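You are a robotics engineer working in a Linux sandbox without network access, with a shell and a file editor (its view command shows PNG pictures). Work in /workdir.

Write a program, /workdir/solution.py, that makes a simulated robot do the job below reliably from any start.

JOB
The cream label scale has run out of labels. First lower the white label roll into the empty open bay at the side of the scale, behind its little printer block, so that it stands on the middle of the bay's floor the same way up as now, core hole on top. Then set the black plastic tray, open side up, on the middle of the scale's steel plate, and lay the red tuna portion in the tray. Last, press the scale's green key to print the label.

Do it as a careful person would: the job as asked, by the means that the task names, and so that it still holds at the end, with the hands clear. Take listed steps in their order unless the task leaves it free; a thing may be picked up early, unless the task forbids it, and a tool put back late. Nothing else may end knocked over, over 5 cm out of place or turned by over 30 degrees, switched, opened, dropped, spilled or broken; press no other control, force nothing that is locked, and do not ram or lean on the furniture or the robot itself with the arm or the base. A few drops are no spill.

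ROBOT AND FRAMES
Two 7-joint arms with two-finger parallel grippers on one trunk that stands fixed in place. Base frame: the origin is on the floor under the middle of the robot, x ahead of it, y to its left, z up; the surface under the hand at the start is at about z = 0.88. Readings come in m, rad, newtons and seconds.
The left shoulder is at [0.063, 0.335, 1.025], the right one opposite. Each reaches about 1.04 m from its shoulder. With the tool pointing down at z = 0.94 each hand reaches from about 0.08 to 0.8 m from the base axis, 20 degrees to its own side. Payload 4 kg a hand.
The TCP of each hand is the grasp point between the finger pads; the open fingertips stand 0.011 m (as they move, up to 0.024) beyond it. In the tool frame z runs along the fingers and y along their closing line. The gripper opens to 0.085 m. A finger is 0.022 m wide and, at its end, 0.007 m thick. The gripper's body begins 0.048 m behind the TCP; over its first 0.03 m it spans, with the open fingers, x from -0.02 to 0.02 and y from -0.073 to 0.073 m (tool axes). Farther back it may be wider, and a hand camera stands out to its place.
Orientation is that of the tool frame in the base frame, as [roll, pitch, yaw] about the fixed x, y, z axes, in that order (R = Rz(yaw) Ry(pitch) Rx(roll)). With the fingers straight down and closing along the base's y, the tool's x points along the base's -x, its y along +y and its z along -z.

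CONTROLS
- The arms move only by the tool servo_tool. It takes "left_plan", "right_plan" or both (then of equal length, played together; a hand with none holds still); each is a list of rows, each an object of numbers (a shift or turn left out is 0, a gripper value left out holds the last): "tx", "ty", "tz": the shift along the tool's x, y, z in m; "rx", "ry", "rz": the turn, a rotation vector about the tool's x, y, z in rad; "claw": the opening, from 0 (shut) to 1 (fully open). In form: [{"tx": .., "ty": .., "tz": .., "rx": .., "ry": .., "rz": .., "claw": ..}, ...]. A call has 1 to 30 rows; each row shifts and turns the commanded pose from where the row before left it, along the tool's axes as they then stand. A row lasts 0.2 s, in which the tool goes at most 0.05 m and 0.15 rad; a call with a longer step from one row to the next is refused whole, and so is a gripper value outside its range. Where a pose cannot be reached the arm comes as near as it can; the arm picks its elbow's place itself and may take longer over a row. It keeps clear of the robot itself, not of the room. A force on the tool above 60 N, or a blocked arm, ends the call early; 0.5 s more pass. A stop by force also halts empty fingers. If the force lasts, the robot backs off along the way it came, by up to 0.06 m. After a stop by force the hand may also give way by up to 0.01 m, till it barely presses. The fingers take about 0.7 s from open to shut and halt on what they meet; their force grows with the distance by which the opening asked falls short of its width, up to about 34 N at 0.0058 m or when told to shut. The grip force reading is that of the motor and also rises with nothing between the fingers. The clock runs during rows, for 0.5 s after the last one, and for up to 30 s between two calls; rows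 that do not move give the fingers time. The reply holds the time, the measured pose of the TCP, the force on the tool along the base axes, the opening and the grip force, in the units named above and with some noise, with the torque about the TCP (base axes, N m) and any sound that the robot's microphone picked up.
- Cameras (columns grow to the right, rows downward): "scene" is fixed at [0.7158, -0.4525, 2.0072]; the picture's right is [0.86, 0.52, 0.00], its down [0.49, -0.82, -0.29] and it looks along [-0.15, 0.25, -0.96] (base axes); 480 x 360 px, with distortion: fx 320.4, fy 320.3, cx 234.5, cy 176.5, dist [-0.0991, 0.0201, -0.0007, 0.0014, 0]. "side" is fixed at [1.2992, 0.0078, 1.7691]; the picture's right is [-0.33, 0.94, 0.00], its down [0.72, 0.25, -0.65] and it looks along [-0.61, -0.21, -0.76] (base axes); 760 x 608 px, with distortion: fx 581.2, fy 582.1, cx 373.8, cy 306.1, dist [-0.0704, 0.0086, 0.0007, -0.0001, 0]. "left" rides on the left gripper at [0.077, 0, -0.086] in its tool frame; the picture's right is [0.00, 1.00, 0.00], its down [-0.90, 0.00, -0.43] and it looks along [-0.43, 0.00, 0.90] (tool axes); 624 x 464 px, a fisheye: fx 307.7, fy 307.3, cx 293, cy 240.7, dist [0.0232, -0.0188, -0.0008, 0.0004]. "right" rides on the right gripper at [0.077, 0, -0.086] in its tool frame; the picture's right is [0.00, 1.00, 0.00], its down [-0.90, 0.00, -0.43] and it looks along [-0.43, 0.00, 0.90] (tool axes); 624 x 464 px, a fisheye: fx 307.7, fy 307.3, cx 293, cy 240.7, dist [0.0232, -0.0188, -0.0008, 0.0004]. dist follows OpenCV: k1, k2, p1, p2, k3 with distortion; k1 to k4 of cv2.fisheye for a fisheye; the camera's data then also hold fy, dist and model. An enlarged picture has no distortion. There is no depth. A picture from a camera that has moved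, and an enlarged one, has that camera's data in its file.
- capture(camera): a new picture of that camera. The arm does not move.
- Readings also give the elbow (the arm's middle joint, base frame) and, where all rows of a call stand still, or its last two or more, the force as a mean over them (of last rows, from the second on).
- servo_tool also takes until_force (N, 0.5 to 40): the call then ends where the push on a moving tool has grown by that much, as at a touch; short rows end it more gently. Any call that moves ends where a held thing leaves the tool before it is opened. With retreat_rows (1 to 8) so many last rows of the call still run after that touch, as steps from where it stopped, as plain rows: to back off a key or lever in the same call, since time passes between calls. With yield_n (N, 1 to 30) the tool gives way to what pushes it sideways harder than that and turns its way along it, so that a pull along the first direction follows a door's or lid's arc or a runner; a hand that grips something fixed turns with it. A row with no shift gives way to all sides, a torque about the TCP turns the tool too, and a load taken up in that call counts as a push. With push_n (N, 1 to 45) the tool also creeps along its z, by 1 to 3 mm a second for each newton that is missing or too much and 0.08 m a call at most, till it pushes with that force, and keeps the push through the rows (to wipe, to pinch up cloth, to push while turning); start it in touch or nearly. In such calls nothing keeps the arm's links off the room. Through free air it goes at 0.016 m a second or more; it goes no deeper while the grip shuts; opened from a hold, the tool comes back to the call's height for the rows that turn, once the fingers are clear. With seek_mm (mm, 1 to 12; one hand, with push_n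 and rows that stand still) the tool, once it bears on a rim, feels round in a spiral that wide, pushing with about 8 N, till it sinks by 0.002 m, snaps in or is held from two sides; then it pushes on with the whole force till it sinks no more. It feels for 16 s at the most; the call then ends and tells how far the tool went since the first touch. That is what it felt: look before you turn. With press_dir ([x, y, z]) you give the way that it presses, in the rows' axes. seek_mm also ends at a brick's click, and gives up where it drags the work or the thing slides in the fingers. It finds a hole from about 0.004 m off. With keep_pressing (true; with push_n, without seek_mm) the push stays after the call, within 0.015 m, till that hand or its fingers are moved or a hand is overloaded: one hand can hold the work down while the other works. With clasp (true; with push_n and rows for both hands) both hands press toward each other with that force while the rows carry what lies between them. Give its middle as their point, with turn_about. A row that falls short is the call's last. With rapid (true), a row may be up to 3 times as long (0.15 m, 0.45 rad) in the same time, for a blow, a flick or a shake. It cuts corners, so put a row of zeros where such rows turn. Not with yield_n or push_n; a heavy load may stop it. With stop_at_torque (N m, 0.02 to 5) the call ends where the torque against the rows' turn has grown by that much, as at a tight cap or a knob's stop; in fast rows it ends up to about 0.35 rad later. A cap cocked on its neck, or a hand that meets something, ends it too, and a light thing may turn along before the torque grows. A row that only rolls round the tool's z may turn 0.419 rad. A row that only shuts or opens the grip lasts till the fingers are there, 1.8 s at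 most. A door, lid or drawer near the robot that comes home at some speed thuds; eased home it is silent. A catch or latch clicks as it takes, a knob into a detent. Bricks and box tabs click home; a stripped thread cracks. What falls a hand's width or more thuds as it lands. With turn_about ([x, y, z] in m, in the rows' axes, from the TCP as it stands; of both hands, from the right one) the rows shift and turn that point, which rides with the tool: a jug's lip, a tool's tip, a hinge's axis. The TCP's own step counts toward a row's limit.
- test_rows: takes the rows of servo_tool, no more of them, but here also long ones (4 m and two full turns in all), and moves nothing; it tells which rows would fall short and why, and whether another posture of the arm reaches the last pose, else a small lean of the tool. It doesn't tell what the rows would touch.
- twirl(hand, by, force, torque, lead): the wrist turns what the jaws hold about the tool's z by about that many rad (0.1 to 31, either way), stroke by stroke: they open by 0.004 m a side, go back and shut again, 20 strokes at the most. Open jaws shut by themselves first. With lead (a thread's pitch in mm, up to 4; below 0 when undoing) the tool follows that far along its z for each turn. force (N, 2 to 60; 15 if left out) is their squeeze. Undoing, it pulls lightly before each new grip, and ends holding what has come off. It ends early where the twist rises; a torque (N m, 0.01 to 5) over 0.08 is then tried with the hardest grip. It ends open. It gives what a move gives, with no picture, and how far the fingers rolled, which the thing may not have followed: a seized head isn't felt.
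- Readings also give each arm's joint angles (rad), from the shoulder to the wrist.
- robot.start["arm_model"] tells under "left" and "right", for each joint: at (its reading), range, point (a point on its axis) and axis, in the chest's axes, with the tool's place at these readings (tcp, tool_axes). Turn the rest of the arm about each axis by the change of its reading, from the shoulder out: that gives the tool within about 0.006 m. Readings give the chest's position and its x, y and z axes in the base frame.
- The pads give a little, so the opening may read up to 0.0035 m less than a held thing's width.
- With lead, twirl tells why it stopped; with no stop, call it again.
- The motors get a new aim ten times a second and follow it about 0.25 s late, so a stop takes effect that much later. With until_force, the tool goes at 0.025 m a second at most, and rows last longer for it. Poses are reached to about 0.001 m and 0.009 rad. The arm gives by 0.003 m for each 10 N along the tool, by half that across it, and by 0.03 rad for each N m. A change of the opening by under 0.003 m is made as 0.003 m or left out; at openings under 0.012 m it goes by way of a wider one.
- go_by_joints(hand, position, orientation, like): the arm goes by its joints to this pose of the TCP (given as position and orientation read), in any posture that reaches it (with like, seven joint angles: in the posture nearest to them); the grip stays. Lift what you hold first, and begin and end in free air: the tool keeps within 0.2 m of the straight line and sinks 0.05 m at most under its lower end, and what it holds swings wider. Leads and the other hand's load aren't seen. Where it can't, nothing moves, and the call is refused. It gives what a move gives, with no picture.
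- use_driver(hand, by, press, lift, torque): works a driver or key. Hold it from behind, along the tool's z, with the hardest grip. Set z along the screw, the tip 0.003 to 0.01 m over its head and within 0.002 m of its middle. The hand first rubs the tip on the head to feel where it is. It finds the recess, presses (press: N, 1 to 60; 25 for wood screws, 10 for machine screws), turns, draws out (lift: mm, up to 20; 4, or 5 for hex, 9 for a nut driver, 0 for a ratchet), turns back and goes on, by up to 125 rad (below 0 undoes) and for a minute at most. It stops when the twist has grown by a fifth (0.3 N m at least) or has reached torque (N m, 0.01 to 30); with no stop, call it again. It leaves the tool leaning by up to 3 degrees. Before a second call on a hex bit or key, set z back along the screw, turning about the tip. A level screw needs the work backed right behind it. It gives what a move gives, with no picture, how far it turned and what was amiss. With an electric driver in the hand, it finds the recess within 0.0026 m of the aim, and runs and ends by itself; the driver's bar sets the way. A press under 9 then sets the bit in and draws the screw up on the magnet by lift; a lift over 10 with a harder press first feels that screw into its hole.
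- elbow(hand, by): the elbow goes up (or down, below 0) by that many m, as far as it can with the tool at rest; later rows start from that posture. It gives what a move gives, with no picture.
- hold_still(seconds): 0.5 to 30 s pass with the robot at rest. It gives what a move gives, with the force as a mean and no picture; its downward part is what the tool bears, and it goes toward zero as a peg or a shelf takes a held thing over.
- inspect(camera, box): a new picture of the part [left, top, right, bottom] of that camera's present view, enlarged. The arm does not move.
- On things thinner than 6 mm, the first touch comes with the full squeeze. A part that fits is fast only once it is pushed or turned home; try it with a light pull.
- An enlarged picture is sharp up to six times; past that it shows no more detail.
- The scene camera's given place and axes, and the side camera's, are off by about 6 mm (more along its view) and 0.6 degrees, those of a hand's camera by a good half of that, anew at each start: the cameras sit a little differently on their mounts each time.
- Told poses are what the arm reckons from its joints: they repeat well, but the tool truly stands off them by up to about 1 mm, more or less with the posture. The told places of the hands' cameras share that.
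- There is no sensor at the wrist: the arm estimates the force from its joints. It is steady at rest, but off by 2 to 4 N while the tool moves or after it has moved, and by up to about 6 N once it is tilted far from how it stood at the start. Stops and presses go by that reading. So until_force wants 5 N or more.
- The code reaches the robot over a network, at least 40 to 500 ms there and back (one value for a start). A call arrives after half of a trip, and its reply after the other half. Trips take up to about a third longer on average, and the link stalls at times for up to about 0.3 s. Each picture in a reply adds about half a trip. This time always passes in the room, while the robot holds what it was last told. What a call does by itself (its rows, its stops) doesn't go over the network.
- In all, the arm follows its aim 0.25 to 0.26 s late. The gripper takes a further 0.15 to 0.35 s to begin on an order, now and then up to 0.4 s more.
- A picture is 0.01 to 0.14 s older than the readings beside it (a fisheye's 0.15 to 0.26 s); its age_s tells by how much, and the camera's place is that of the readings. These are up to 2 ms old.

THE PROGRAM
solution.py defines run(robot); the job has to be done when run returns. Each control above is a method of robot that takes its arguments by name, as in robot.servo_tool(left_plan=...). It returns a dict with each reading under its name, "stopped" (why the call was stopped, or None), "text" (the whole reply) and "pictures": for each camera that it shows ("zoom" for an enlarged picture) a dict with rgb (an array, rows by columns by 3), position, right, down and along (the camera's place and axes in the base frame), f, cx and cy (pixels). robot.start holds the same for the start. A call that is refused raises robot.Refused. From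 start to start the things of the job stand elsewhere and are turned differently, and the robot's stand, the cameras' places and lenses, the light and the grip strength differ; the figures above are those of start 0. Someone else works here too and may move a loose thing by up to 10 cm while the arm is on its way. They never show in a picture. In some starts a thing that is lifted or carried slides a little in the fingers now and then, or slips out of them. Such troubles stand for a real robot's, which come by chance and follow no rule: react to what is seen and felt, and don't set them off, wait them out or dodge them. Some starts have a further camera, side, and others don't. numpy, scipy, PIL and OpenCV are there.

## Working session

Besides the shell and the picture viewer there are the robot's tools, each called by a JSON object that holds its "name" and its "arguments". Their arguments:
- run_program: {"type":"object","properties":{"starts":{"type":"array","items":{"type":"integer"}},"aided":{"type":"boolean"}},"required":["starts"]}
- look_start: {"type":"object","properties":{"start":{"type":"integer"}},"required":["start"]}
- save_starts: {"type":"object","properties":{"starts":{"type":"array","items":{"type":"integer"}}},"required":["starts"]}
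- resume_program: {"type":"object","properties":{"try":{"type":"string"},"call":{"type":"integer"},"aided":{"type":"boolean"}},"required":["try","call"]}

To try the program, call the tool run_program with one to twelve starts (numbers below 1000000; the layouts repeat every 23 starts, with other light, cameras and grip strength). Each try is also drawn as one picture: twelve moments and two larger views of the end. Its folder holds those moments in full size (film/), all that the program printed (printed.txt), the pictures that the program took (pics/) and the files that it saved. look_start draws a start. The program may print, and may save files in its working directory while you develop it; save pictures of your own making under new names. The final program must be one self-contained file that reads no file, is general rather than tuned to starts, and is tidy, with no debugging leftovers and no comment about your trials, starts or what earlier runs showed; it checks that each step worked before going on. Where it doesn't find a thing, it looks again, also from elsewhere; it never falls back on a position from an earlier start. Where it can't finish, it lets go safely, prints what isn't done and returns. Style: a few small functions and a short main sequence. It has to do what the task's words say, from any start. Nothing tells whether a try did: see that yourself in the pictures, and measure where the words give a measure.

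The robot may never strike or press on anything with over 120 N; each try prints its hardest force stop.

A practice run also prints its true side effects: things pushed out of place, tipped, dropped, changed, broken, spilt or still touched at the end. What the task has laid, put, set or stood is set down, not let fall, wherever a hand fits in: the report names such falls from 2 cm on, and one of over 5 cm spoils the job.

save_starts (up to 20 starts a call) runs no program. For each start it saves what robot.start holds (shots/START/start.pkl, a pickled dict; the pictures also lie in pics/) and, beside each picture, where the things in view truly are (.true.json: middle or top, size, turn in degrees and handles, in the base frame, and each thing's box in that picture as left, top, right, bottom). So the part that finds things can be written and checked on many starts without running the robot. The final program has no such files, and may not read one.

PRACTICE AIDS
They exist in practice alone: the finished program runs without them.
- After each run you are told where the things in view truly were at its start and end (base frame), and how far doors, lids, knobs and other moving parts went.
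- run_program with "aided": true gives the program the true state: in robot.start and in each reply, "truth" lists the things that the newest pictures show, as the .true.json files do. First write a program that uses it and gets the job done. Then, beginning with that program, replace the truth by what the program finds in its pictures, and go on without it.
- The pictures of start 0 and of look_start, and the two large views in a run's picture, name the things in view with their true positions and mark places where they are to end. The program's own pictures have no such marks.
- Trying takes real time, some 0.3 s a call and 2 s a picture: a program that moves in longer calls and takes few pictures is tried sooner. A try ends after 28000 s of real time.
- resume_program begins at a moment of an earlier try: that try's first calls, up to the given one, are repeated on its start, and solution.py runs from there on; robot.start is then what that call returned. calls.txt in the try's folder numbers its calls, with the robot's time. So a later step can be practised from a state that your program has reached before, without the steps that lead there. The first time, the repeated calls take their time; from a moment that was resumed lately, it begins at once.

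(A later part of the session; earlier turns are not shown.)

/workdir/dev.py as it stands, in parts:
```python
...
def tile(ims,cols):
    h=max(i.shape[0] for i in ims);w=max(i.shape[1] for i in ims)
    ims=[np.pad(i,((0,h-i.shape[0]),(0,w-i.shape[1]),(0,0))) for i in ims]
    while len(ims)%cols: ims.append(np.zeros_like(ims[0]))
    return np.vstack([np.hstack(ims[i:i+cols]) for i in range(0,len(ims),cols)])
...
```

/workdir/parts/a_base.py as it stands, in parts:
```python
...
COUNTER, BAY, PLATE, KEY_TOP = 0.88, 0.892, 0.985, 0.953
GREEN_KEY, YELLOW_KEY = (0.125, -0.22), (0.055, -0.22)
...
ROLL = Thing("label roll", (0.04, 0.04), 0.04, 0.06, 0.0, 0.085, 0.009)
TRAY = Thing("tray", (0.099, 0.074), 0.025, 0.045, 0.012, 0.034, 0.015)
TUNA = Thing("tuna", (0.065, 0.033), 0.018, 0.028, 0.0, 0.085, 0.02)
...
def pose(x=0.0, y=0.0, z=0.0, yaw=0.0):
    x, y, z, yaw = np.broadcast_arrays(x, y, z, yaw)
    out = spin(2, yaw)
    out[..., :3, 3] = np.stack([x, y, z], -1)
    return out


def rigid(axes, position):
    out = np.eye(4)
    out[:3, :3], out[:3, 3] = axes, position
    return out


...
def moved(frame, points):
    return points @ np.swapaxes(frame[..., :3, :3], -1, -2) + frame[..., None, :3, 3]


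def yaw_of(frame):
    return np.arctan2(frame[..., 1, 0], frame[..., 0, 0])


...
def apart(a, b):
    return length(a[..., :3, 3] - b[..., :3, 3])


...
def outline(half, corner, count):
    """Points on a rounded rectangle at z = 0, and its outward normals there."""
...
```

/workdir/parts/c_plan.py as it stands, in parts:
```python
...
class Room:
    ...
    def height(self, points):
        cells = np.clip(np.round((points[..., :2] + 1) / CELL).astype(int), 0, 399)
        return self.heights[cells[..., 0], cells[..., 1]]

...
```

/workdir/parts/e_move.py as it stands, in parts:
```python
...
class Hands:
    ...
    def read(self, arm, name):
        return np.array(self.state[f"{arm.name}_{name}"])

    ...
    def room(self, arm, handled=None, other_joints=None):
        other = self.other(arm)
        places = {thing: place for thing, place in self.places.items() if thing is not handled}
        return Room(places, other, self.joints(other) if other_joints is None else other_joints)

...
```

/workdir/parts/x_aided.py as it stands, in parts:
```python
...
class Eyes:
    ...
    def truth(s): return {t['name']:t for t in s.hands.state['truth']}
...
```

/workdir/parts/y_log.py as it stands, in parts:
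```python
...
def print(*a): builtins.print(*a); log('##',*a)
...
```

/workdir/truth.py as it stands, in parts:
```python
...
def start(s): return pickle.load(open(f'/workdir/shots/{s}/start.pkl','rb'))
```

```bash
cd /workdir && cat parts/e_move.py parts/g_job.py parts/x_aided.py parts/y_log.py
```

```text
# ---------------------------------------------------------------- moving

def rows_through(poses, step):
    """Servo rows that lead from the first pose through the others in steps no longer than step."""
    rows = []
    for a, b in zip(poses, poses[1:]):
        change = np.linalg.inv(a) @ b
        turn = Rotation.from_matrix(change[:3, :3]).as_rotvec()
        count = int(np.ceil(max(length(change[:3, 3]) / step, length(turn) / 0.09, 1e-6)))
        for k in range(count):
            shift = Rotation.from_rotvec(-turn * k / count).apply(change[:3, 3] / count)
            rows.append(dict(zip(("tx", "ty", "tz", "rx", "ry", "rz"), map(float, [*shift, *turn / count]))))
    return rows


class Hands:
    """The robot's controls, its latest readings, and where the things were last seen."""

    def __init__(self, robot):
        self.robot, self.state, self.places = robot, dict(robot.start), {}
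        self.arms = [Arm(robot.start, name) for name in ("left", "right")]
        self.rng = np.random.default_rng(0)

    def call(self, control, **arguments):
        try:
            reply = getattr(self.robot, control)(**arguments)
        except self.robot.Refused as refusal:
            raise Retry(f"{control} was refused: {refusal}") from None
        self.state.update(reply)
        return reply

    def read(self, arm, name):
        return np.array(self.state[f"{arm.name}_{name}"])

    def joints(self, arm):
        return self.read(arm, "joint angles")

    def tool(self, arm):
        axes = Rotation.from_euler("xyz", self.read(arm, "orientation")).as_matrix()
        return arm.base @ rigid(axes, self.read(arm, "position"))

    def other(self, arm):
        return self.arms[arm is self.arms[0]]

    def room(self, arm, handled=None, other_joints=None):
        other = self.other(arm)
        places = {thing: place for thing, place in self.places.items() if thing is not handled}
        return Room(places, other, self.joints(other) if other_joints is None else other_joints)

    def grip(self, arm, gap):
        self.call("servo_tool", **{arm.name + "_plan": [{"claw": float(np.clip(gap / 0.085, 0, 1))}, {}, {}]})
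        return self.read(arm, "finger_gap"), self.read(arm, "grip_force")

    def servo(self, arm, poses, step=0.03, **options):
        """Move through these poses; tells why the move ended early, else None."""
        rows = rows_through([self.tool(arm), *poses], step)
        for k in range(0, len(rows), 29):
            stopped = self.call("servo_tool", **{arm.name + "_plan": rows[k:k + 29] + [{}]}, **options)["stopped"]
            if stopped:
                return stopped
        return "out of reach" if apart(self.tool(arm), poses[-1]) > 0.008 else None

    def move(self, arm, *poses):
        stopped = self.servo(arm, poses)
        if stopped:
            raise Retry(stopped)

    def feel(self, arm, goal, force, near=0.004):
        """Creep toward goal till the hand is near it or meets something; tells how far it is left."""
        for _ in range(4):
            before = self.tool(arm)
            stopped = self.servo(arm, [goal], 0.005, until_force=force)
            if stopped and "left the tool" in stopped:
                raise Retry(stopped)
            if not stopped or apart(self.tool(arm), goal) < near or apart(self.tool(arm), before) < 0.003:
                break
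        return apart(self.tool(arm), goal)

    def swing(self, arm, goal):
        """Go by the joints in pieces so short that the arm keeps to the way that was checked."""
        start = self.joints(arm)
        count = int(np.ceil((abs(goal - start) / [0.7, 0.5, 0.7, 0.6, 1.0, 0.7, 1.5]).max()))
        for joints in np.linspace(start, goal, count + 1)[1:]:
            tool = np.linalg.inv(arm.base) @ arm.chain(joints)[0]
            stopped = self.call("go_by_joints", hand=arm.name, position=tool[:3, 3].tolist(), like=joints.tolist(),
                                orientation=Rotation.from_matrix(tool[:3, :3]).as_euler("xyz").tolist())["stopped"]
            if stopped:
                raise Retry(stopped)

    def travel(self, arm, goal):
        """Take the empty arm to a posture."""
        start = self.joints(arm)
        if abs(goal - start).max() < 0.15 and apart(*arm.chain(np.array([start, goal]))[0]) < 0.01:
            return
        room = self.room(arm)
        for _ in range(4):
            via = room.transit(arm, start, goal, 0.085, self.rng)
            if via is not None:
                self.swing(arm, via)
                return self.swing(arm, goal)
        raise Retry("no clear way for the arm")

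    def park(self, *arms):
        for arm in arms:
            if self.read(arm, "finger_gap") < 0.08:
                self.grip(arm, 0.085)
            self.travel(arm, np.r_[arm.rest[:6], np.clip(self.joints(arm)[6], -2.2, 2.2)])


# ---------------------------------------------------------------- the job

def goals_of(thing, places):
    """The poses in which a thing may end, the best one first."""
    if thing is ROLL:
        return pose(0.2375, 0.014, BAY, np.radians(range(0, 360, 15)))
    yaws = np.radians([0, 180, 15, 195, -15, 165])
    return pose(0, 0, PLATE, yaws) if thing is TRAY else places[TRAY] @ pose(0, 0, TRAY_FLOOR, yaws)


def in_place(thing, places):
    return apart(places[thing], goals_of(thing, places)[0]) < thing.slack


def close_on(hands, arm, thing):
    """Shut the fingers on a thing, on the soft tuna only as hard as it takes to hold it."""
    if thing is not TUNA:
        gap, force = hands.grip(arm, 0.0)
        return (0.074 < gap < 0.083 if thing is ROLL else 0.001 < gap < 0.012) and force > 10
    for asked in (0.0625, 0.0593, 0.0561):
        gap, force = hands.grip(arm, asked)
        if force > 5:
            return gap < 0.072
    return False


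def take(hands, eyes, leg, thing):
    """Aim the hand by its own camera and grip the thing; tells the path on which to carry it."""
    arm = leg.arm
    hands.park(hands.other(arm))
    hands.travel(arm, leg.joints)
    for back in (HOVER, 0.06):
        hands.places[thing] = eyes.close_up(arm, thing)
        room = hands.room(arm, thing)
        path, gaps = room.leg_path(thing, leg, hands.places[thing])
        if room.trace(arm, hands.joints(arm)[None], path[None], gaps)[0] < 0.08:
            raise Retry(f"the {thing.name} lies elsewhere than planned for")
        hands.move(arm, path[1] @ pose(z=-back), path[1] @ pose(z=-0.06))
        if thing is not ROLL:
            break
    if gaps[0] < 0.085:
        hands.grip(arm, gaps[0])
    if hands.feel(arm, path[1], 7) > 0.007:
        raise Retry(f"the fingers met something above the {thing.name}")
    if not close_on(hands, arm, thing):
        raise Retry(f"the {thing.name} is not in the grip")
    return path[2:-1]


def put(hands, arm, thing, path):
    """Carry the held thing along its path, lower it till it is borne, and let go."""
    for k in range(0, len(path) - 1, 6):
        hands.move(arm, *path[k:min(k + 6, len(path) - 1)])
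    hands.feel(arm, pose(z=-0.003) @ path[-1], 6, near=0.007)


def let_go(hands, arm, gap):
    hands.grip(arm, gap)
    hands.servo(arm, [hands.tool(arm) @ pose(z=-0.04)], 0.005, until_force=12)
    hands.servo(arm, [hands.tool(arm) @ pose(z=0.04 - HOVER)])
    hands.grip(arm, 0.085)


def place(hands, eyes, thing):
    """Bring a thing to its place, and again if it slips, is moved or ends off its place."""
    for _ in range(12):
        try:
            eyes.survey()
            rooms = {arm: hands.room(arm, thing, hands.other(arm).rest) for arm in hands.arms}
            leg = plan_leg(rooms, thing, hands.places[thing], goals_of(thing, hands.places))
            if leg is None:
                raise Retry(f"no way to handle the {thing.name} where it lies")
            gap = gap_for(thing, hands.places[thing])
            try:
                path = take(hands, eyes, leg, thing)
                gap = gap_for(thing, leg.end)
                put(hands, leg.arm, thing, path)
            finally:
                let_go(hands, leg.arm, gap)
            hands.places[thing] = leg.end
            hands.places[thing] = eyes.close_up(leg.arm, thing)
            if in_place(thing, hands.places):
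                return
        except Retry as reason:
            print(f"{thing.name}: {reason}")
    raise Stuck(f"the {thing.name} could not be brought to its place")


def press_key(hands):
    """Press the green key with the tips of the shut fingers till it clicks."""
    yaws, tilts = (a.ravel() for a in np.meshgrid(np.radians(range(0, 360, 20)), np.radians([0, 15, 30, 42])))
    tools = pose(*GREEN_KEY, KEY_TOP + 0.008) @ pointing(yaws, tilts) @ pose(0.011 * (tilts > 0), 0, -fingertip(0))
    options = []
    for arm in hands.arms:
        joints, ease = hands.room(arm, None, hands.other(arm).rest).visit(arm, tools, 0.0)
        worths = ease - 0.3 * tilts[:, None] - 0.1 * abs(SWIVELS)
        k, swivel = np.unravel_index(worths.argmax(), worths.shape)
        options.append((worths.max(), arm, joints[k, swivel], tools[k]))
    _, arm, joints, above = max(options, key=lambda option: option[0])
    hands.park(hands.other(arm))
    hands.travel(arm, joints)
    hands.grip(arm, 0.0)
    hands.feel(arm, above, 8)
    for force in (10, 16, 24):
        hands.servo(arm, [pose(z=-0.017) @ above], 0.003, until_force=force)
        clicked = "click" in hands.state["text"]
        hands.servo(arm, [above])
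        if clicked:
            break
    hands.servo(arm, [above @ pose(z=-HOVER)])
    if not clicked:
        raise Stuck("the green key did not click")


def run(robot):
    hands = Hands(robot)
    eyes = Eyes(hands)
    eyes.find_scale()
    for thing in THINGS:
        place(hands, eyes, thing)
    press_key(hands)
    hands.park(*hands.arms)
NAMES={ROLL:'label roll',TRAY:'food tray',TUNA:'tuna portion'}
class Eyes:
    def __init__(s,hands): s.hands=hands
    def truth(s): return {t['name']:t for t in s.hands.state['truth']}
    def find_scale(s):
        t=s.truth()['label scale plate']; B=np.linalg.inv(pose(*t['top'][:2],0,np.radians(t['yaw'])))
        for a in s.hands.arms: a.base=B
        s.take()
    def take(s):
        for th,n in NAMES.items():
            t=s.truth().get(n)
            if t:
                P=s.hands.arms[0].base@pose(*t['centre'][:2],t['centre'][2]-th.height/2,np.radians(t['yaw']))
                old=s.hands.places.get(th)
                if old is not None:
                    d=wrap(yaw_of(P)-yaw_of(old))
                    if th is ROLL: P=P@spin(2,-d)
                    elif abs(d)>np.pi/2: P=P@spin(2,np.pi)
                s.hands.places[th]=P
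                if t['tilt']>3: print('TILTED',n,t)
    def survey(s):
        s.hands.park(*s.hands.arms); s.hands.call('capture',camera='scene'); s.take()
    def close_up(s,arm,thing):
        s.hands.call('capture',camera=arm.name); s.take(); return s.hands.places[thing]
# development logging
import builtins, time as _time
_LOG=open('log.txt','w')
def log(*a): builtins.print(*a,file=_LOG,flush=True)
def print(*a): builtins.print(*a); log('##',*a)
np.set_printoptions(precision=3,suppress=True,linewidth=220)
_call=Hands.call
def _logged(self,control,**k):
    n=self.__dict__['ncall']=self.__dict__.get('ncall',0)+1
    h=k.get('hand') or ('left' if 'left_plan' in k else 'right' if 'right_plan' in k else None)
    arm=h and self.arms[h=='right']; pred=None
    if control=='servo_tool':
        T=self.tool(arm); pred=self.joints(arm)
        for r in k[h+'_plan']:
            T=T@rigid(Rotation.from_rotvec([r.get(x,0) for x in('rx','ry','rz')]).as_matrix(),[r.get(x,0) for x in('tx','ty','tz')]); pred=arm.follow(pred,T,2)
    elif control=='go_by_joints': pred=np.array(k['like'])
    try: r=_call(self,control,**k)
    except Retry as e: log(n,control,'REFUSED',e); raise
    if arm:
        q=self.joints(arm); clear=Room({},self.other(arm),self.joints(self.other(arm)))
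        c,rad,_=arm.balls(q,0.085); d=box_distance(c,FURNITURE+[DISPLAY])-rad
        extra=[l for l in r['text'].split('\n') if not l.startswith(('left_','right_','chest','time','stopped','stops so')) and 'joints allow' not in l and l.strip()]
        log(n,f"t={r['time']:.0f}",control[:5],h[0],len(k.get(h+'_plan',[])),k.get('until_force',''),self.tool(arm)[:3,3],'F',self.read(arm,'contact_force'),'gap',self.read(arm,'finger_gap'),self.read(arm,'grip_force'),'q',q.round(2),f'dq={abs(q-pred).max():.2f} arm_clear={d[rad>0.03].min():.3f}',(r['stopped'] or '')[:75],[e[:150] for e in extra] or '')
    else: log(n,control,k)
    return r
Hands.call=_logged
_plan=plan_leg
def plan_leg(rooms,thing,start,ends):
    t0=_time.time(); l=_plan(rooms,thing,start,ends)
    if l:
        P=start@l.pick
        log(f"PLAN {thing.name} from {start[:3,3]} {np.degrees(yaw_of(start)):.0f}: {l.arm.name} w={l.worth:.2f} tilt={np.degrees(np.arccos(-P[2,2])):.0f} az={np.degrees(yaw_of(P)):.0f} end={l.end[:3,3]} {np.degrees(yaw_of(l.end)):.0f} via={l.route} q={l.joints.round(1)} {_time.time()-t0:.1f}s")
    return l
```

```bash
cd /workdir && cat dev.py truth.py
```

```text
"""development helpers"""
import numpy as np, cv2, json, pickle, glob
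from scipy.spatial.transform import Rotation as Rot
from truth import truth, start
def Rc(c): return np.array([c['right'],c['down'],c['along']],float)
def project(c,P):
    X=(np.asarray(P,float)-np.array(c['position']))@Rc(c).T
    k=c.get('dist'); fy=c.get('fy',c['f'])
    if c.get('model')=='fisheye':
        r=np.hypot(X[...,0],X[...,1])+1e-12; t=np.arctan2(r,X[...,2]); t2=t*t
        s=t*(1+t2*(k[0]+t2*(k[1]+t2*(k[2]+t2*k[3]))))/r
        x,y=X[...,0]*s,X[...,1]*s
    else:
        x,y=X[...,0]/X[...,2],X[...,1]/X[...,2]
        if k is not None:
            r2=x*x+y*y; s=1+r2*(k[0]+r2*(k[1]+r2*k[4]))
            x,y=x*s+2*k[2]*x*y+k[3]*(r2+2*x*x),y*s+k[2]*(r2+2*y*y)+2*k[3]*x*y
    return np.stack([c['cx']+c['f']*x,c['cy']+fy*y],-1)
def ray(c,uv):
    uv=np.asarray(uv,float).reshape(-1,1,2)
    K=np.array([[c['f'],0,c['cx']],[0,c.get('fy',c['f']),c['cy']],[0,0,1]])
    k=c.get('dist')
    if c.get('model')=='fisheye': n=cv2.fisheye.undistortPoints(uv,K,np.array(k,float))
    else: n=cv2.undistortPoints(uv,K,None if k is None else np.array(k,float))
    n=n.reshape(-1,2); d=np.c_[n,np.ones(len(n))]@Rc(c)
    return d/np.linalg.norm(d,axis=1,keepdims=True)
def onplane(c,uv,z):
    d=ray(c,uv); p=np.array(c['position']); return p+d*((z-p[2])/d[:,2])[:,None]
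def triang(obs):
    A=np.zeros((3,3));b=np.zeros(3);L=[]
    for c,uv in obs:
        d=ray(c,uv)[0];M=np.eye(3)-np.outer(d,d);A+=M;b+=M@np.array(c['position']);L.append((M,np.array(c['position'])))
    P=np.linalg.solve(A,b); return P,[round(float(np.linalg.norm(M@(P-p))),4) for M,p in L]
def scale_frame(s):
    T=truth(s); t=T['label scale plate']; a=np.radians(t['yaw'])
    return np.array([*t['top'][:2],0]),Rot.from_euler('z',a).as_matrix()
def to_frame(c,o,R):
    c=dict(c); c['position']=R.T@(np.array(c['position'])-o)
    for k in('right','down','along'): c[k]=R.T@np.array(c[k])
    return c
def loadpic(path):
    c=json.load(open(path[:-4]+'.json')); c['rgb']=cv2.imread(path)[:,:,::-1].copy(); return c
def ortho(c,x0,x1,y0,y1,z,res):
    xs=np.arange(x0,x1,res);ys=np.arange(y1,y0,-res)
    X,Y=np.meshgrid(xs,ys); uv=project(c,np.stack([X,Y,np.full_like(X,z)],-1)).astype(np.float32)
    return cv2.remap(c['rgb'],uv[...,0],uv[...,1],cv2.INTER_CUBIC)
def save(name,rgb): cv2.imwrite(f'/workdir/view/{name}.png',np.ascontiguousarray(rgb[:,:,::-1]))
def tile(ims,cols):
    h=max(i.shape[0] for i in ims);w=max(i.shape[1] for i in ims)
    ims=[np.pad(i,((0,h-i.shape[0]),(0,w-i.shape[1]),(0,0))) for i in ims]
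    while len(ims)%cols: ims.append(np.zeros_like(ims[0]))
    return np.vstack([np.hstack(ims[i:i+cols]) for i in range(0,len(ims),cols)])
def grid(im,x0,x1,y0,y1,res,step=0.05):
    im=im.copy()
    for x in np.arange(np.ceil(x0/step)*step,x1,step):
        u=int(round((x-x0)/res)); im[::4,min(u,im.shape[1]-1)]=(255,255,0); cv2.putText(im,f'{x:.2f}',(u+2,12),0,0.4,(255,255,0),1)
    for y in np.arange(np.ceil(y0/step)*step,y1,step):
        v=int(round((y1-y)/res)); im[min(v,im.shape[0]-1),::4]=(255,255,0); cv2.putText(im,f'{y:.2f}',(2,v-2),0,0.4,(255,255,0),1)
    return im
def wire(im,c,box,col=(255,0,255),k=1):
    x0,x1,y0,y1,z0,z1=box
    V=np.array([[x,y,z] for x in(x0,x1) for y in(y0,y1) for z in(z0,z1)])
    for i in range(8):
        for b in(1,2,4):
            if not i&b:
                L=np.linspace(V[i],V[i|b],60); L=L[(L-c['position'])@np.array(c['along'])>0.03]
                if len(L)>1:
                    uv=project(c,L); uv=uv[(abs(uv)<3000).all(1)]
                    cv2.polylines(im,[np.round(((uv+0.5)*k-0.5)*16).astype(np.int32)],False,col,1,cv2.LINE_AA,4)
import json,glob,pickle
def truth(s):
    out={}
    for f in sorted(glob.glob(f'/workdir/shots/{s}/pics/*.true.json')):
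        for t in json.load(open(f))['things']:
            out.setdefault(t['name'],t)
    return out
def start(s): return pickle.load(open(f'/workdir/shots/{s}/start.pkl','rb'))
```

```bash
cd /workdir && python - <<'E'
from dev import *
import json
print(json.dumps(truth(0),indent=0)[:5000].replace('\n',' '))
s=start(0); print(s.keys()); print({k:(v.shape if hasattr(v,'shape') else v) for k,v in s['pictures']['scene'].items()})
print([ (i,list(start(i)['pictures'])) for i in range(40)])
E
ls runs; ls runs/008_start1 runs/008_start1/pics | head -60
```

```text
{ "label roll": { "name": "label roll", "centre": [ 0.393, -0.246, 0.91 ], "size": [ 0.08, 0.08, 0.06 ], "yaw": -149.0, "tilt": 0, "foot_top_z": [ 0.88, 0.94 ], "box": [ 30, 94, 109, 173 ] }, "label roll bay": { "name": "label roll bay", "top": [ 0.603, -0.235, 0.892 ], "size": [ 0.1, 0.14 ], "yaw": 135.0 }, "food tray": { "name": "food tray", "centre": [ 0.569, 0.052, 0.902 ], "size": [ 0.19, 0.14, 0.045 ], "yaw": -57.0, "tilt": 0, "foot_top_z": [ 0.88, 0.925 ], "box": [ 202, 177, 376, 322 ] }, "label scale plate": { "name": "label scale plate", "top": [ 0.778, -0.396, 0.985 ], "size": [ 0.32, 0.26 ], "yaw": 135.0 }, "tuna portion": { "name": "tuna portion", "centre": [ 0.887, 0.035, 0.894 ], "size": [ 0.131, 0.067, 0.028 ], "yaw": -70.0, "tilt": 0, "foot_top_z": [ 0.88, 0.908 ], "box": [ 244, 373, 315, 407 ] }, "label scale print key": { "name": "label scale print key", "centre": [ 0.845, -0.152, 0.946 ], "handles": [ [ 0.845, -0.152, 0.953 ] ], "moves": "slides", "axis": [ 0.0, 0.0, -1.0 ], "now": -0.0, "shut_open": [ 0.0, 0.005 ], "box": [ 161, 381, 194, 408 ] } }
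dict_keys(['stopped', 'text', 'time', 'left_position', 'left_orientation', 'left_contact_force', 'left_torque', 'left_finger_gap', 'left_grip_force', 'left_joint angles', 'left_elbow', 'right_position', 'right_orientation', 'right_contact_force', 'right_torque', 'right_finger_gap', 'right_grip_force', 'right_joint angles', 'right_elbow', 'chest position', 'chest axes', 'pictures', 'arm_model'])
{'position': (3,), 'right': (3,), 'down': (3,), 'along': (3,), 'f': 320.4, 'cx': 234.5, 'cy': 176.5, 'fy': 320.3, 'dist': (5,), 'model': 'radial', 'age_s': 0.051, 'rgb': (360, 480, 3)}
[(0, ['scene', 'right', 'left', 'side']), (1, ['scene', 'right', 'left', 'side']), (2, ['scene', 'right', 'left', 'side']), (3, ['scene', 'right', 'left', 'side']), (4, ['scene', 'right', 'left', 'side']), (5, ['scene', 'right', 'left', 'side']), (6, ['scene', 'right', 'left', 'side']), (7, ['scene', 'right', 'left', 'side']), (8, ['scene', 'right', 'left', 'side']), (9, ['scene', 'right', 'left', 'side']), (10, ['scene', 'right', 'left', 'side']), (11, ['scene', 'right', 'left', 'side']), (12, ['scene', 'right', 'left', 'side']), (13, ['scene', 'right', 'left', 'side']), (14, ['scene', 'right', 'left', 'side']), (15, ['scene', 'right', 'left', 'side']), (16, ['scene', 'right', 'left', 'side']), (17, ['scene', 'right', 'left', 'side']), (18, ['scene', 'right', 'left', 'side']), (19, ['scene', 'right', 'left', 'side']), (20, ['scene', 'right', 'left', 'side']), (21, ['scene', 'right', 'left', 'side']), (22, ['scene', 'right', 'left', 'side']), (23, ['scene', 'right', 'left', 'side']), (24, ['scene', 'right', 'left', 'side']), (25, ['scene', 'right', 'left', 'side']), (26, ['scene', 'right', 'left', 'side']), (27, ['scene', 'right', 'left', 'side']), (28, ['scene', 'right', 'left', 'side']), (29, ['scene',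 'right', 'left', 'side']), (30, ['scene', 'right', 'left', 'side']), (31, ['scene', 'right', 'left', 'side']), (32, ['scene', 'right', 'left', 'side']), (33, ['scene', 'right', 'left', 'side']), (34, ['scene', 'right', 'left', 'side']), (35, ['scene', 'right', 'left', 'side']), (36, ['scene', 'right', 'left', 'side']), (37, ['scene', 'right', 'left', 'side']), (38, ['scene', 'right', 'left', 'side']), (39, ['scene', 'right', 'left', 'side'])]
003_start0
004_start3
005_start3
006_start26
006_start3
007_start26
007_start3
007_start49
007_start72
008_start1
008_start9
009_start9
010_start9
011_start1
011_start26
011_start3
011_start32
011_start5
011_start9
012_start1
012_start3
012_start32
012_start9
013_start9
014_start9
015_start9
016_start32
016_start9
017_start3
017_start32
017_start55
017_start9
018_start2
018_start3
018_start4
018_start55
018_start6
018_start7
018_start8
018_start9
runs/008_start1:
calls.txt
film
film.png
log.txt
pics
printed.txt
solution.py

runs/008_start1/pics:
000_left.json
000_left.png
000_right.json
000_right.png
000_scene.json
000_scene.png
000_side.json
000_side.png
010_scene.json
010_scene.png
016_left.json
016_left.png
019_left.json
019_left.png
036_left.json
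036_left.png
040_scene.json
040_scene.png
049_right.json
049_right.png
067_right.json
067_right.png
072_scene.json
072_scene.png
078_left.json
078_left.png
095_left.json
095_left.png
100_scene.json
100_scene.png
105_right.json
105_right.png
120_scene.json
120_scene.png
126_left.json
126_left.png
144_left.json
144_left.png
150_scene.json
150_scene.png
154_right.json
154_right.png
171_right.json
171_right.png
```

View /workdir/view/sc.png

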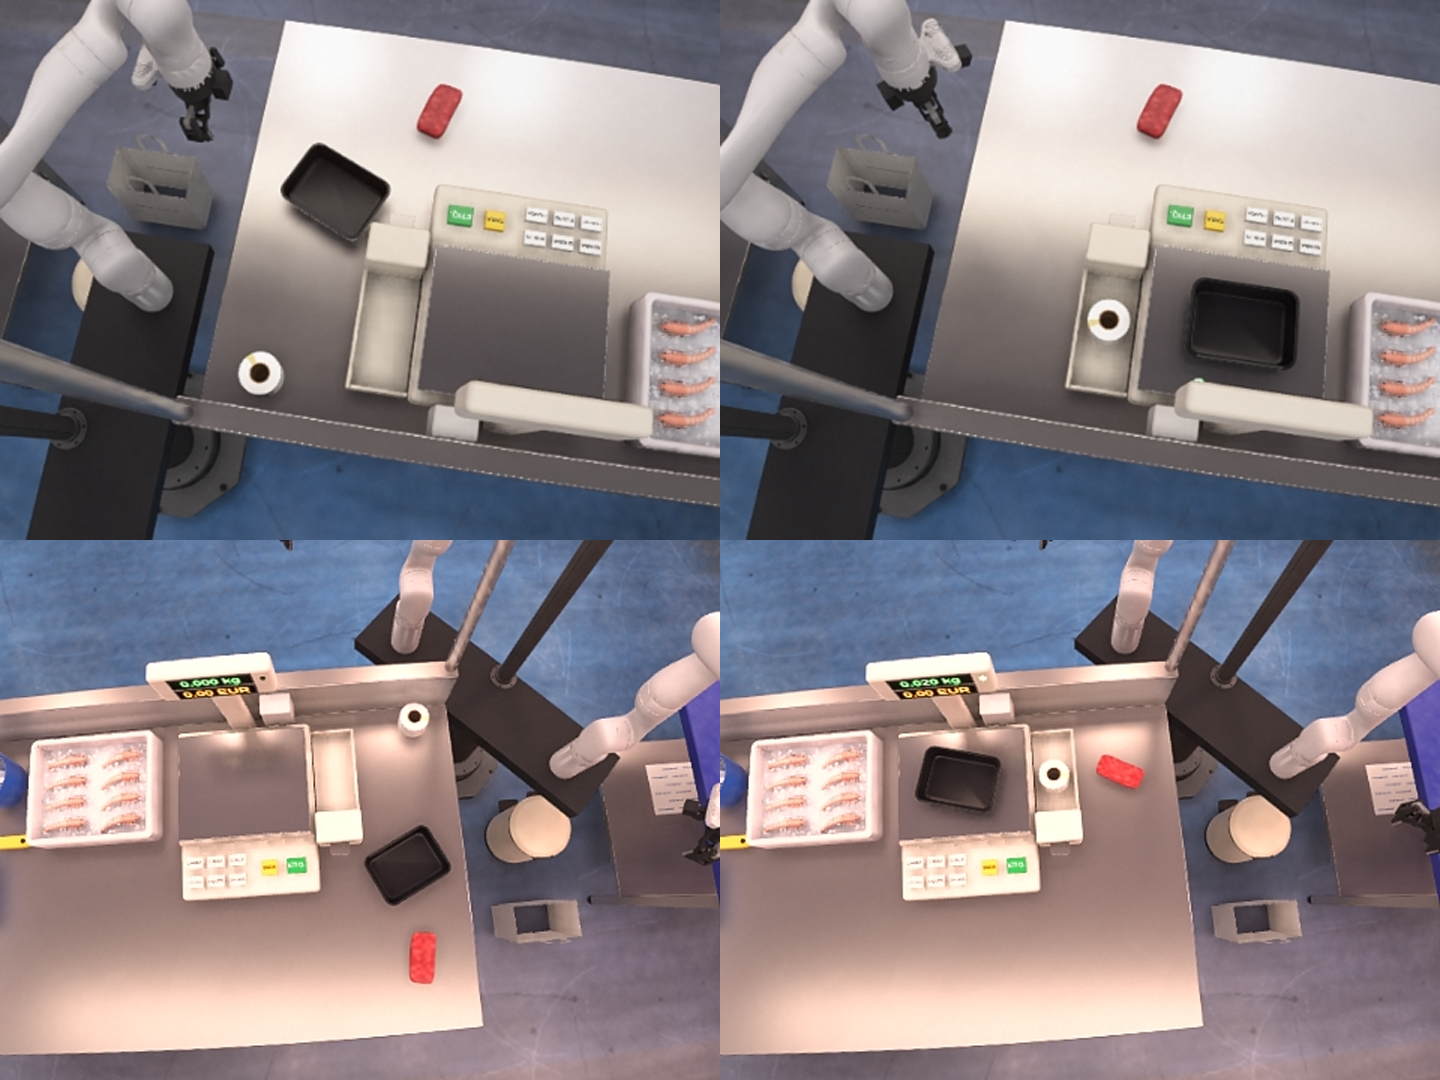

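View /workdir/view/hv.png

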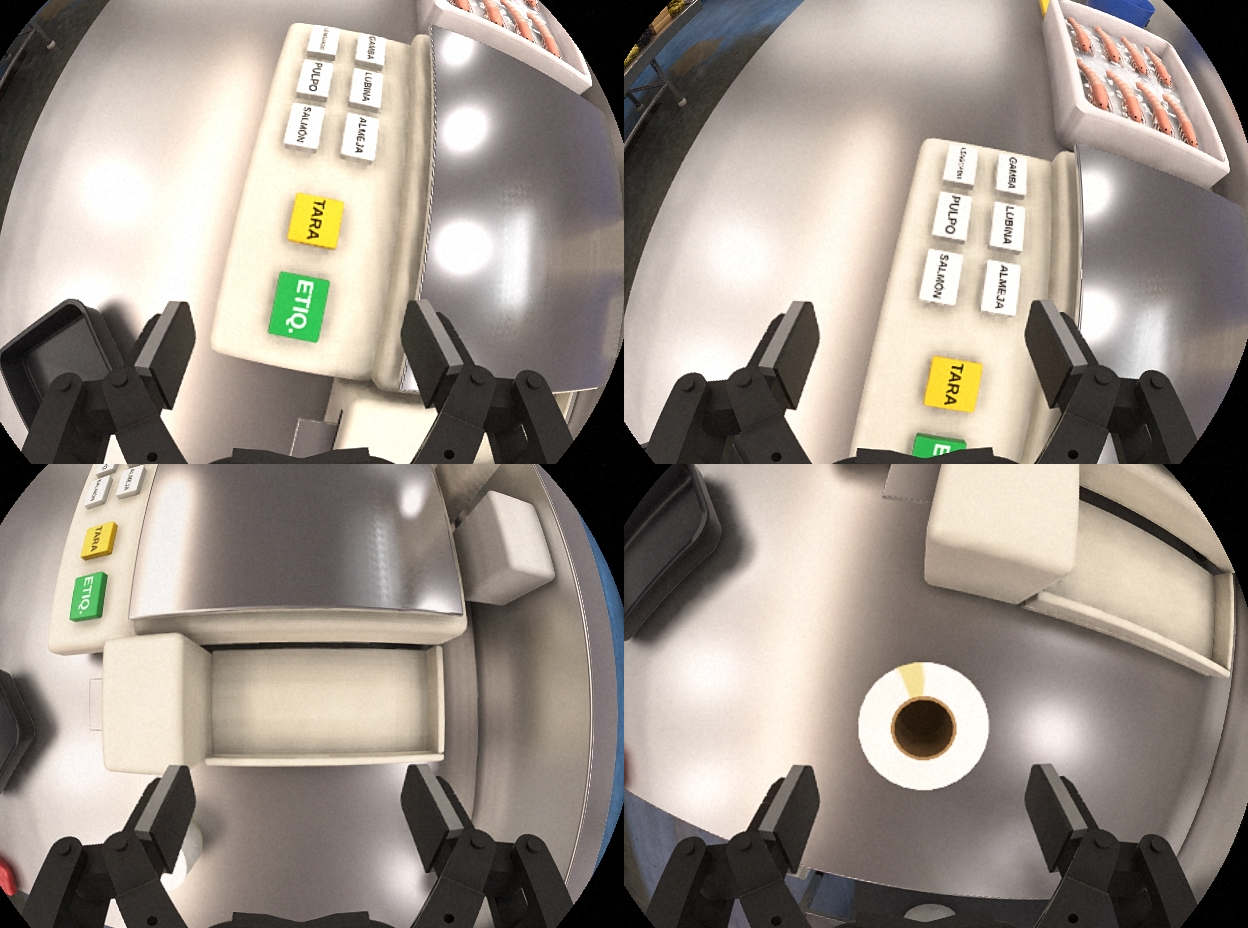

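```bash
cd /workdir && sed -i 's/^from scipy.spatial.transform import Rotation/from scipy.ndimage import map_coordinates\nfrom scipy.spatial.transform import Rotation/' parts/a_base.py && cat > parts/d_see.py <<'E'
# ---------------------------------------------------------------- seeing

RED, GREEN, YELLOW, DARK, WHITE = range(5)

# An edge inside which a colour is stronger than outside. Where the camera sees the wall under it
# (faces are the wall's normals), the outline in the picture is the wall's foot, else its top.
Edge = namedtuple("Edge", "colour tops feet normals faces")


def rim(colour, half, corner, top, foot, count, taper=0.0, at=(0.0, 0.0)):
    points, normals = outline(half, corner, count)
    return Edge(colour, points + [*at, top], points + [*at, foot] - taper * normals, normals,
                normals * (top - foot) - [0, 0, taper])


def line(colour, first, last, normal, count):
    points, normals = np.linspace(first, last, count + 2)[1:-1], np.tile(normal, (count, 1))
    return Edge(colour, points, points, normals, normals)


def edges_of(thing, count):
    if thing is ROLL:
        return [rim(DARK, (0.017, 0.017), 0.017, thing.height, thing.height, count)]
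    if thing is TRAY:
        return [rim(DARK, thing.half, thing.corner, thing.height - 0.001, 0.0, count, thing.taper)]
    return [rim(RED, thing.half, thing.corner, thing.height - 0.003, 0.003, count)]


COLOURED_KEYS = [rim(GREEN, (0.025, 0.02), 0.002, KEY_TOP, KEY_TOP - 0.008, 24, at=GREEN_KEY),
                 rim(YELLOW, (0.02, 0.02), 0.002, KEY_TOP, KEY_TOP - 0.008, 24, at=YELLOW_KEY)]
WHITE_KEYS = [rim(WHITE, (0.0225, 0.015), 0.002, KEY_TOP, KEY_TOP, 12, at=at)
              for at in product((-0.028, -0.084, -0.14), (-0.195, -0.245))]


def finger_edges(gap):
    """The outline of the two finger pads as the hand's camera sees it, in the tool frame."""
    edges = []
    for side in (-1, 1):
        inner, outer = side * gap / 2, side * (gap / 2 + 0.007)
        edges += [line(DARK, (0.011, inner, 0.011), (0.011, outer, 0.011), (0, 0, 1), 5),
                  line(DARK, (0.011, inner, 0.011), (-0.011, inner, 0.011), (0, -side, 0), 10),
                  line(DARK, (-0.011, inner, 0.011), (-0.011, inner, -0.024), (0, -side, 0), 14),
                  line(DARK, (0.011, outer, 0.011), (0.011, outer, -0.01), (0, side, 0), 10)]
    return edges


class View:
    """A picture, with its camera's pose in the frame in which things are sought."""

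    def __init__(self, picture, frame):
        self.lens = picture
        axes = Rotation.from_matrix(np.transpose([picture[k] for k in ("right", "down", "along")])).as_matrix()
        self.camera = frame @ rigid(axes, picture["position"])
        r, g, b = np.log(picture["rgb"].astype(np.float32) + 12).transpose(2, 0, 1)
        self.colours = [r - np.maximum(g, b), g - np.maximum(r, b), np.minimum(r, g) - b,
                        -np.maximum(np.maximum(r, g), b), 3 * b]

    def pixels(self, points):
        """Rows and columns at which points appear."""
        x, y, z = np.moveaxis(moved(np.linalg.inv(self.camera), points), -1, 0)
        k, off = self.lens["dist"], np.hypot(x, y) + 1e-9
        if self.lens["model"] == "fisheye":
            angle = np.minimum(np.arctan2(off, z), 1.5)
            radius = angle * np.polyval([*k[::-1], 1], angle ** 2)
        else:
            slope = np.minimum(off / np.maximum(z, 1e-3), 1.5)
            radius = slope * np.polyval([k[1], k[0], 1], slope ** 2)
        return np.array([self.lens["cy"] + self.lens["fy"] * radius * y / off,
                         self.lens["cx"] + self.lens["f"] * radius * x / off])

    def colour(self, colour, points):
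        return map_coordinates(self.colours[colour], self.pixels(points), order=1, cval=np.nan)

    def match(self, edges, frames, reach):
        """How well the picture shows these edges in each of these poses: near 1 at best, 0 by chance."""
        eye, steps = (np.linalg.inv(frames) @ self.camera)[..., None, :3, 3], []
        for colour, tops, feet, normals, faces in edges:
            points = np.where(((eye - tops) * faces).sum(-1, keepdims=True) > 0, feet, tops)
            inside, outside = (self.colour(colour, moved(frames, points + d * normals)) for d in (-reach, reach))
            steps.append(np.nan_to_num(inside - outside))
        steps = np.concatenate(steps, -1)
        return (steps / (abs(steps) + 0.3)).mean(-1)

    def fit(self, edges, frame, reach, pivot=(0, 0, 0), lever=0.07, rises=(0,)):
        """Shift and turn a pose till its edges lie on the picture's, from reach down to a pixel."""
        frame = frame @ pose(*pivot)
        pixel = apart(frame, self.camera) / self.lens["f"]
        moves = np.array(list(product((0, -1, 1), (0, -1, 1), rises, (0, -1 / lever, 1 / lever))))
        back = np.linalg.inv(pose(*pivot))
        for step in np.geomspace(reach / 2, pixel / 5, 6):
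            for _ in range(6):
                tries = frame @ pose(*(step * moves).T)
                best = self.match(edges, tries @ back, max(2 * step, pixel)).argmax()
                frame = tries[best]
                if best == 0:
                    break
        return self.match(edges, frame @ back, 1.5 * pixel + 0.001), frame @ back

    def seek(self, edges, guesses, reach):
        """The most promising of many guessed poses, no two of them close together."""
        scores = np.concatenate([self.match(edges, part, reach) for part in np.array_split(guesses, 16)])
        chosen = []
        for _ in range(4):
            chosen.append(guesses[scores.argmax()])
            scores[apart(guesses, chosen[-1]) < 2.5 * reach] = -1
        return chosen


def grid(xs, ys, yaws):
    x, y, yaw = (a.ravel() for a in np.meshgrid(xs, ys, yaws))
    return pose(x, y, 0.0, yaw)


def best_of(fits):
    return max(fits, key=lambda fit: fit[0])


def scale_in(view):
    """The score and the pose of the scale, found by its green and its yellow key."""
    spots = grid(np.arange(-0.2, 1.3, 0.01), np.arange(-1.0, 1.0, 0.01), [0]) @ pose(-GREEN_KEY[0], -GREEN_KEY[1])
    turns = pose(*GREEN_KEY, 0, np.radians(range(0, 360, 8))) @ pose(-GREEN_KEY[0], -GREEN_KEY[1])
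    guesses = np.concatenate([spot @ turns for spot in view.seek(COLOURED_KEYS[:1], spots, 0.012)])
    return scale_near(view, view.seek(COLOURED_KEYS, guesses, 0.01)[0], 0.01)


def scale_near(view, guess, reach):
    pivot = (0.09, GREEN_KEY[1], KEY_TOP)
    score, guess = view.fit(COLOURED_KEYS, guess, reach, pivot, 0.05)
    return score, view.fit(COLOURED_KEYS + WHITE_KEYS, guess, 0.006, pivot, 0.2)[1]


def thing_in(view, thing, guesses, room, reach):
    """The score and the pose of a thing that stands on whatever is under one of the guessed places."""
    def set_down(frames):
        return pose(z=np.maximum(room.height(frames[..., :3, 3]), COUNTER) - frames[..., 2, 3]) @ frames
    return best_of(view.fit(edges_of(thing, 64), guess, reach)
                   for guess in view.seek(edges_of(thing, 20), set_down(guesses), reach))
E
cat > seetest.py <<'E'
import sys,time
from dev import truth,start,save,tile
src=''.join(open(f'/workdir/parts/{p}.py').read() for p in('a_base','b_arm','c_plan','d_see'))
exec(src)
np.set_printoptions(precision=1,suppress=True,linewidth=200)
NAMES={ROLL:'label roll',TRAY:'food tray',TUNA:'tuna portion'}
def true_scale(T):
    t=T['label scale plate']; return pose(*t['top'][:2],0,np.radians(t['yaw']))
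def true_thing(T,th):
    t=T[NAMES[th]]; return np.linalg.inv(true_scale(T))@pose(*t['centre'][:2],t['centre'][2]-th.height/2,np.radians(t['yaw']))
def err(A,B,sym=2*np.pi):
    d=(yaw_of(A)-yaw_of(B)+sym/2)%sym-sym/2
    return np.r_[(A[:3,3]-B[:3,3])*1000,np.degrees(d)]
def draw(view,edges,frame,im,k=1,col=(0,255,255)):
    eye=(np.linalg.inv(frame)@view.camera)[:3,3]
    for c,tops,feet,n,faces in edges:
        p=np.where(((eye-tops)*faces).sum(-1,keepdims=True)>0,feet,tops)
        for v,u in view.pixels(moved(frame,p)).T:
            cv2.circle(im,(int(round(((u+.5)*k-.5)*16)),int(round(((v+.5)*k-.5)*16))),14,col,-1,cv2.LINE_AA,4)
if __name__=='__main__':
  for s in range(40):
    S=start(s);T=truth(s);out=f'{s:2d}'
    for cam in('scene','side'):
        t0=time.time(); v=View(S['pictures'][cam],np.eye(4)); sc,F=scale_in(v)
        out+=f' | {cam} {sc:.2f} {err(F,true_scale(T))[[0,1,3]]} {time.time()-t0:.1f}s'
    print(out)
E
python seetest.py
```

```text
 0 | scene 0.68 [ 3.9 -9.8 -0.4] 0.2s | side 0.68 [ 6.6  3.3 -0. ] 0.2s
 1 | scene 0.70 [ 7.8 -8.8 -0.3] 0.1s | side 0.64 [ 1.8 -7.1 -0.5] 0.2s
 2 | scene 0.70 [ 6.8 -6.   0.5] 0.1s | side 0.71 [3.3 2.9 0. ] 0.2s
 3 | scene 0.73 [-10.3  21.2   0.1] 0.2s | side 0.72 [10.2  6.  -0.5] 0.2s
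 4 | scene 0.66 [-1.3 -3.1 -0.2] 0.1s | side 0.68 [-6.   6.5  0. ] 0.2s
 5 | scene 0.67 [ -3.1 -11.1  -0.6] 0.2s | side 0.73 [-1.2  2.8  0.3] 0.2s
 6 | scene 0.67 [ 3.6 -1.5 -0.1] 0.1s | side 0.74 [-6.9 -4.9  0.2] 0.2s
 7 | scene 0.70 [-23.2  11.   -0.7] 0.2s | side 0.75 [-2.3 -2.7  0.2] 0.2s
 8 | scene 0.71 [ 8.8  0.1 -0.2] 0.1s | side 0.67 [6.3 1.7 0.1] 0.2s
 9 | scene 0.63 [-5.3  5.1 -0.7] 0.1s | side 0.69 [ 5.2 -3.3 -0. ] 0.2s
10 | scene 0.69 [5.1 7.5 0.1] 0.1s | side 0.66 [-0.7 13.7  0.2] 0.2s
11 | scene 0.72 [-1.6 -4.7 -0.3] 0.1s | side 0.70 [-4.4  2.6 -0.4] 0.2s
12 | scene 0.72 [-15.4 -17.   -0.8] 0.1s | side 0.74 [2.4 3.1 0.1] 0.2s
13 | scene 0.73 [ 3.2  0.5 -0.3] 0.1s | side 0.72 [ 4.4 -5.7  0.3] 0.1s
14 | scene 0.67 [10.5 -3.  -0.2] 0.1s | side 0.74 [ 8.  -7.4 -0.2] 0.2s
15 | scene 0.66 [10.2 -6.2  0.2] 0.1s | side 0.63 [-1.  -8.8  0.6] 0.2s
16 | scene 0.70 [ 4.1 -2.   0.1] 0.1s | side 0.73 [1.2 1.9 0.1] 0.1s
17 | scene 0.75 [2.9 5.1 0.1] 0.1s | side 0.69 [ 6.1 -8.4 -0.1] 0.2s
18 | scene 0.69 [-5.3  2.4 -0.7] 0.1s | side 0.68 [-0.1 -3.8 -0.5] 0.2s
19 | scene 0.70 [15.8 -6.2 -0.3] 0.1s | side 0.73 [ 3.6  4.3 -0. ] 0.2s
20 | scene 0.66 [-9.3  2.5 -0.6] 0.1s | side 0.72 [-7.5  7.9  0.1] 0.2s
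21 | scene 0.67 [  2.3 -18.9  -0.3] 0.1s | side 0.68 [ 1.7 -4.8  0.3] 0.1s
22 | scene 0.70 [ 2.7 -2.3  0.1] 0.2s | side 0.74 [ 1.7  5.8 -0.1] 0.2s
23 | scene 0.73 [0.9 6.8 0.6] 0.1s | side 0.74 [-5.  -0.6  0.3] 0.1s
24 | scene 0.71 [-12.6  -3.   -0.1] 0.1s | side 0.72 [-5.9 12.7 -0.1] 0.2s
25 | scene 0.70 [3.7 5.1 0.4] 0.1s | side 0.74 [6.4 2.7 0.2] 0.1s
26 | scene 0.69 [ 8.2 14.2  0.3] 0.1s | side 0.70 [2.3 7.6 0.6] 0.2s
27 | scene 0.69 [-26.6  -4.7   0.3] 0.1s | side 0.70 [2.3 4.  0.3] 0.1s
28 | scene 0.70 [ 2.6 -6.   0.3] 0.1s | side 0.69 [6.9 0.2 0.6] 0.1s
29 | scene 0.69 [ 0.7 -7.7 -0.3] 0.1s | side 0.73 [2.6 1.9 0.1] 0.1s
30 | scene 0.69 [-14.6   3.5  -0.7] 0.1s | side 0.76 [ 1.6 -7.6 -0.1] 0.2s
31 | scene 0.70 [-10.7 -13.7   0.2] 0.1s | side 0.69 [ 2.5 -7.8 -0.2] 0.1s
32 | scene 0.68 [-7.6  5.9  0.2] 0.1s | side 0.61 [-5.6 -4.3  0.2] 0.2s
33 | scene 0.64 [15.2  3.4 -0.5] 0.1s | side 0.70 [ 5.3 -0.   0.3] 0.1s
34 | scene 0.73 [-1.3 -1.3  0.9] 0.1s | side 0.71 [ 4.7 -0.7  0.1] 0.2s
35 | scene 0.69 [0.7 6.6 0.3] 0.1s | side 0.74 [0.3 0.2 0.1] 0.1s
36 | scene 0.72 [  1.9 -13.6  -0.4] 0.1s | side 0.69 [-2.4 -1.2  0.4] 0.1s
37 | scene 0.69 [ -6.6 -13.5  -0.8] 0.1s | side 0.69 [ 1.8  8.1 -0.3] 0.1s
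38 | scene 0.68 [-0.1  0.5 -0.2] 0.1s | side 0.70 [ 2.2  3.4 -0.3] 0.1s
39 | scene 0.65 [-4.9  1.1 -0.1] 0.1s | side 0.69 [ 4.1  9.9 -0.1] 0.1s
```

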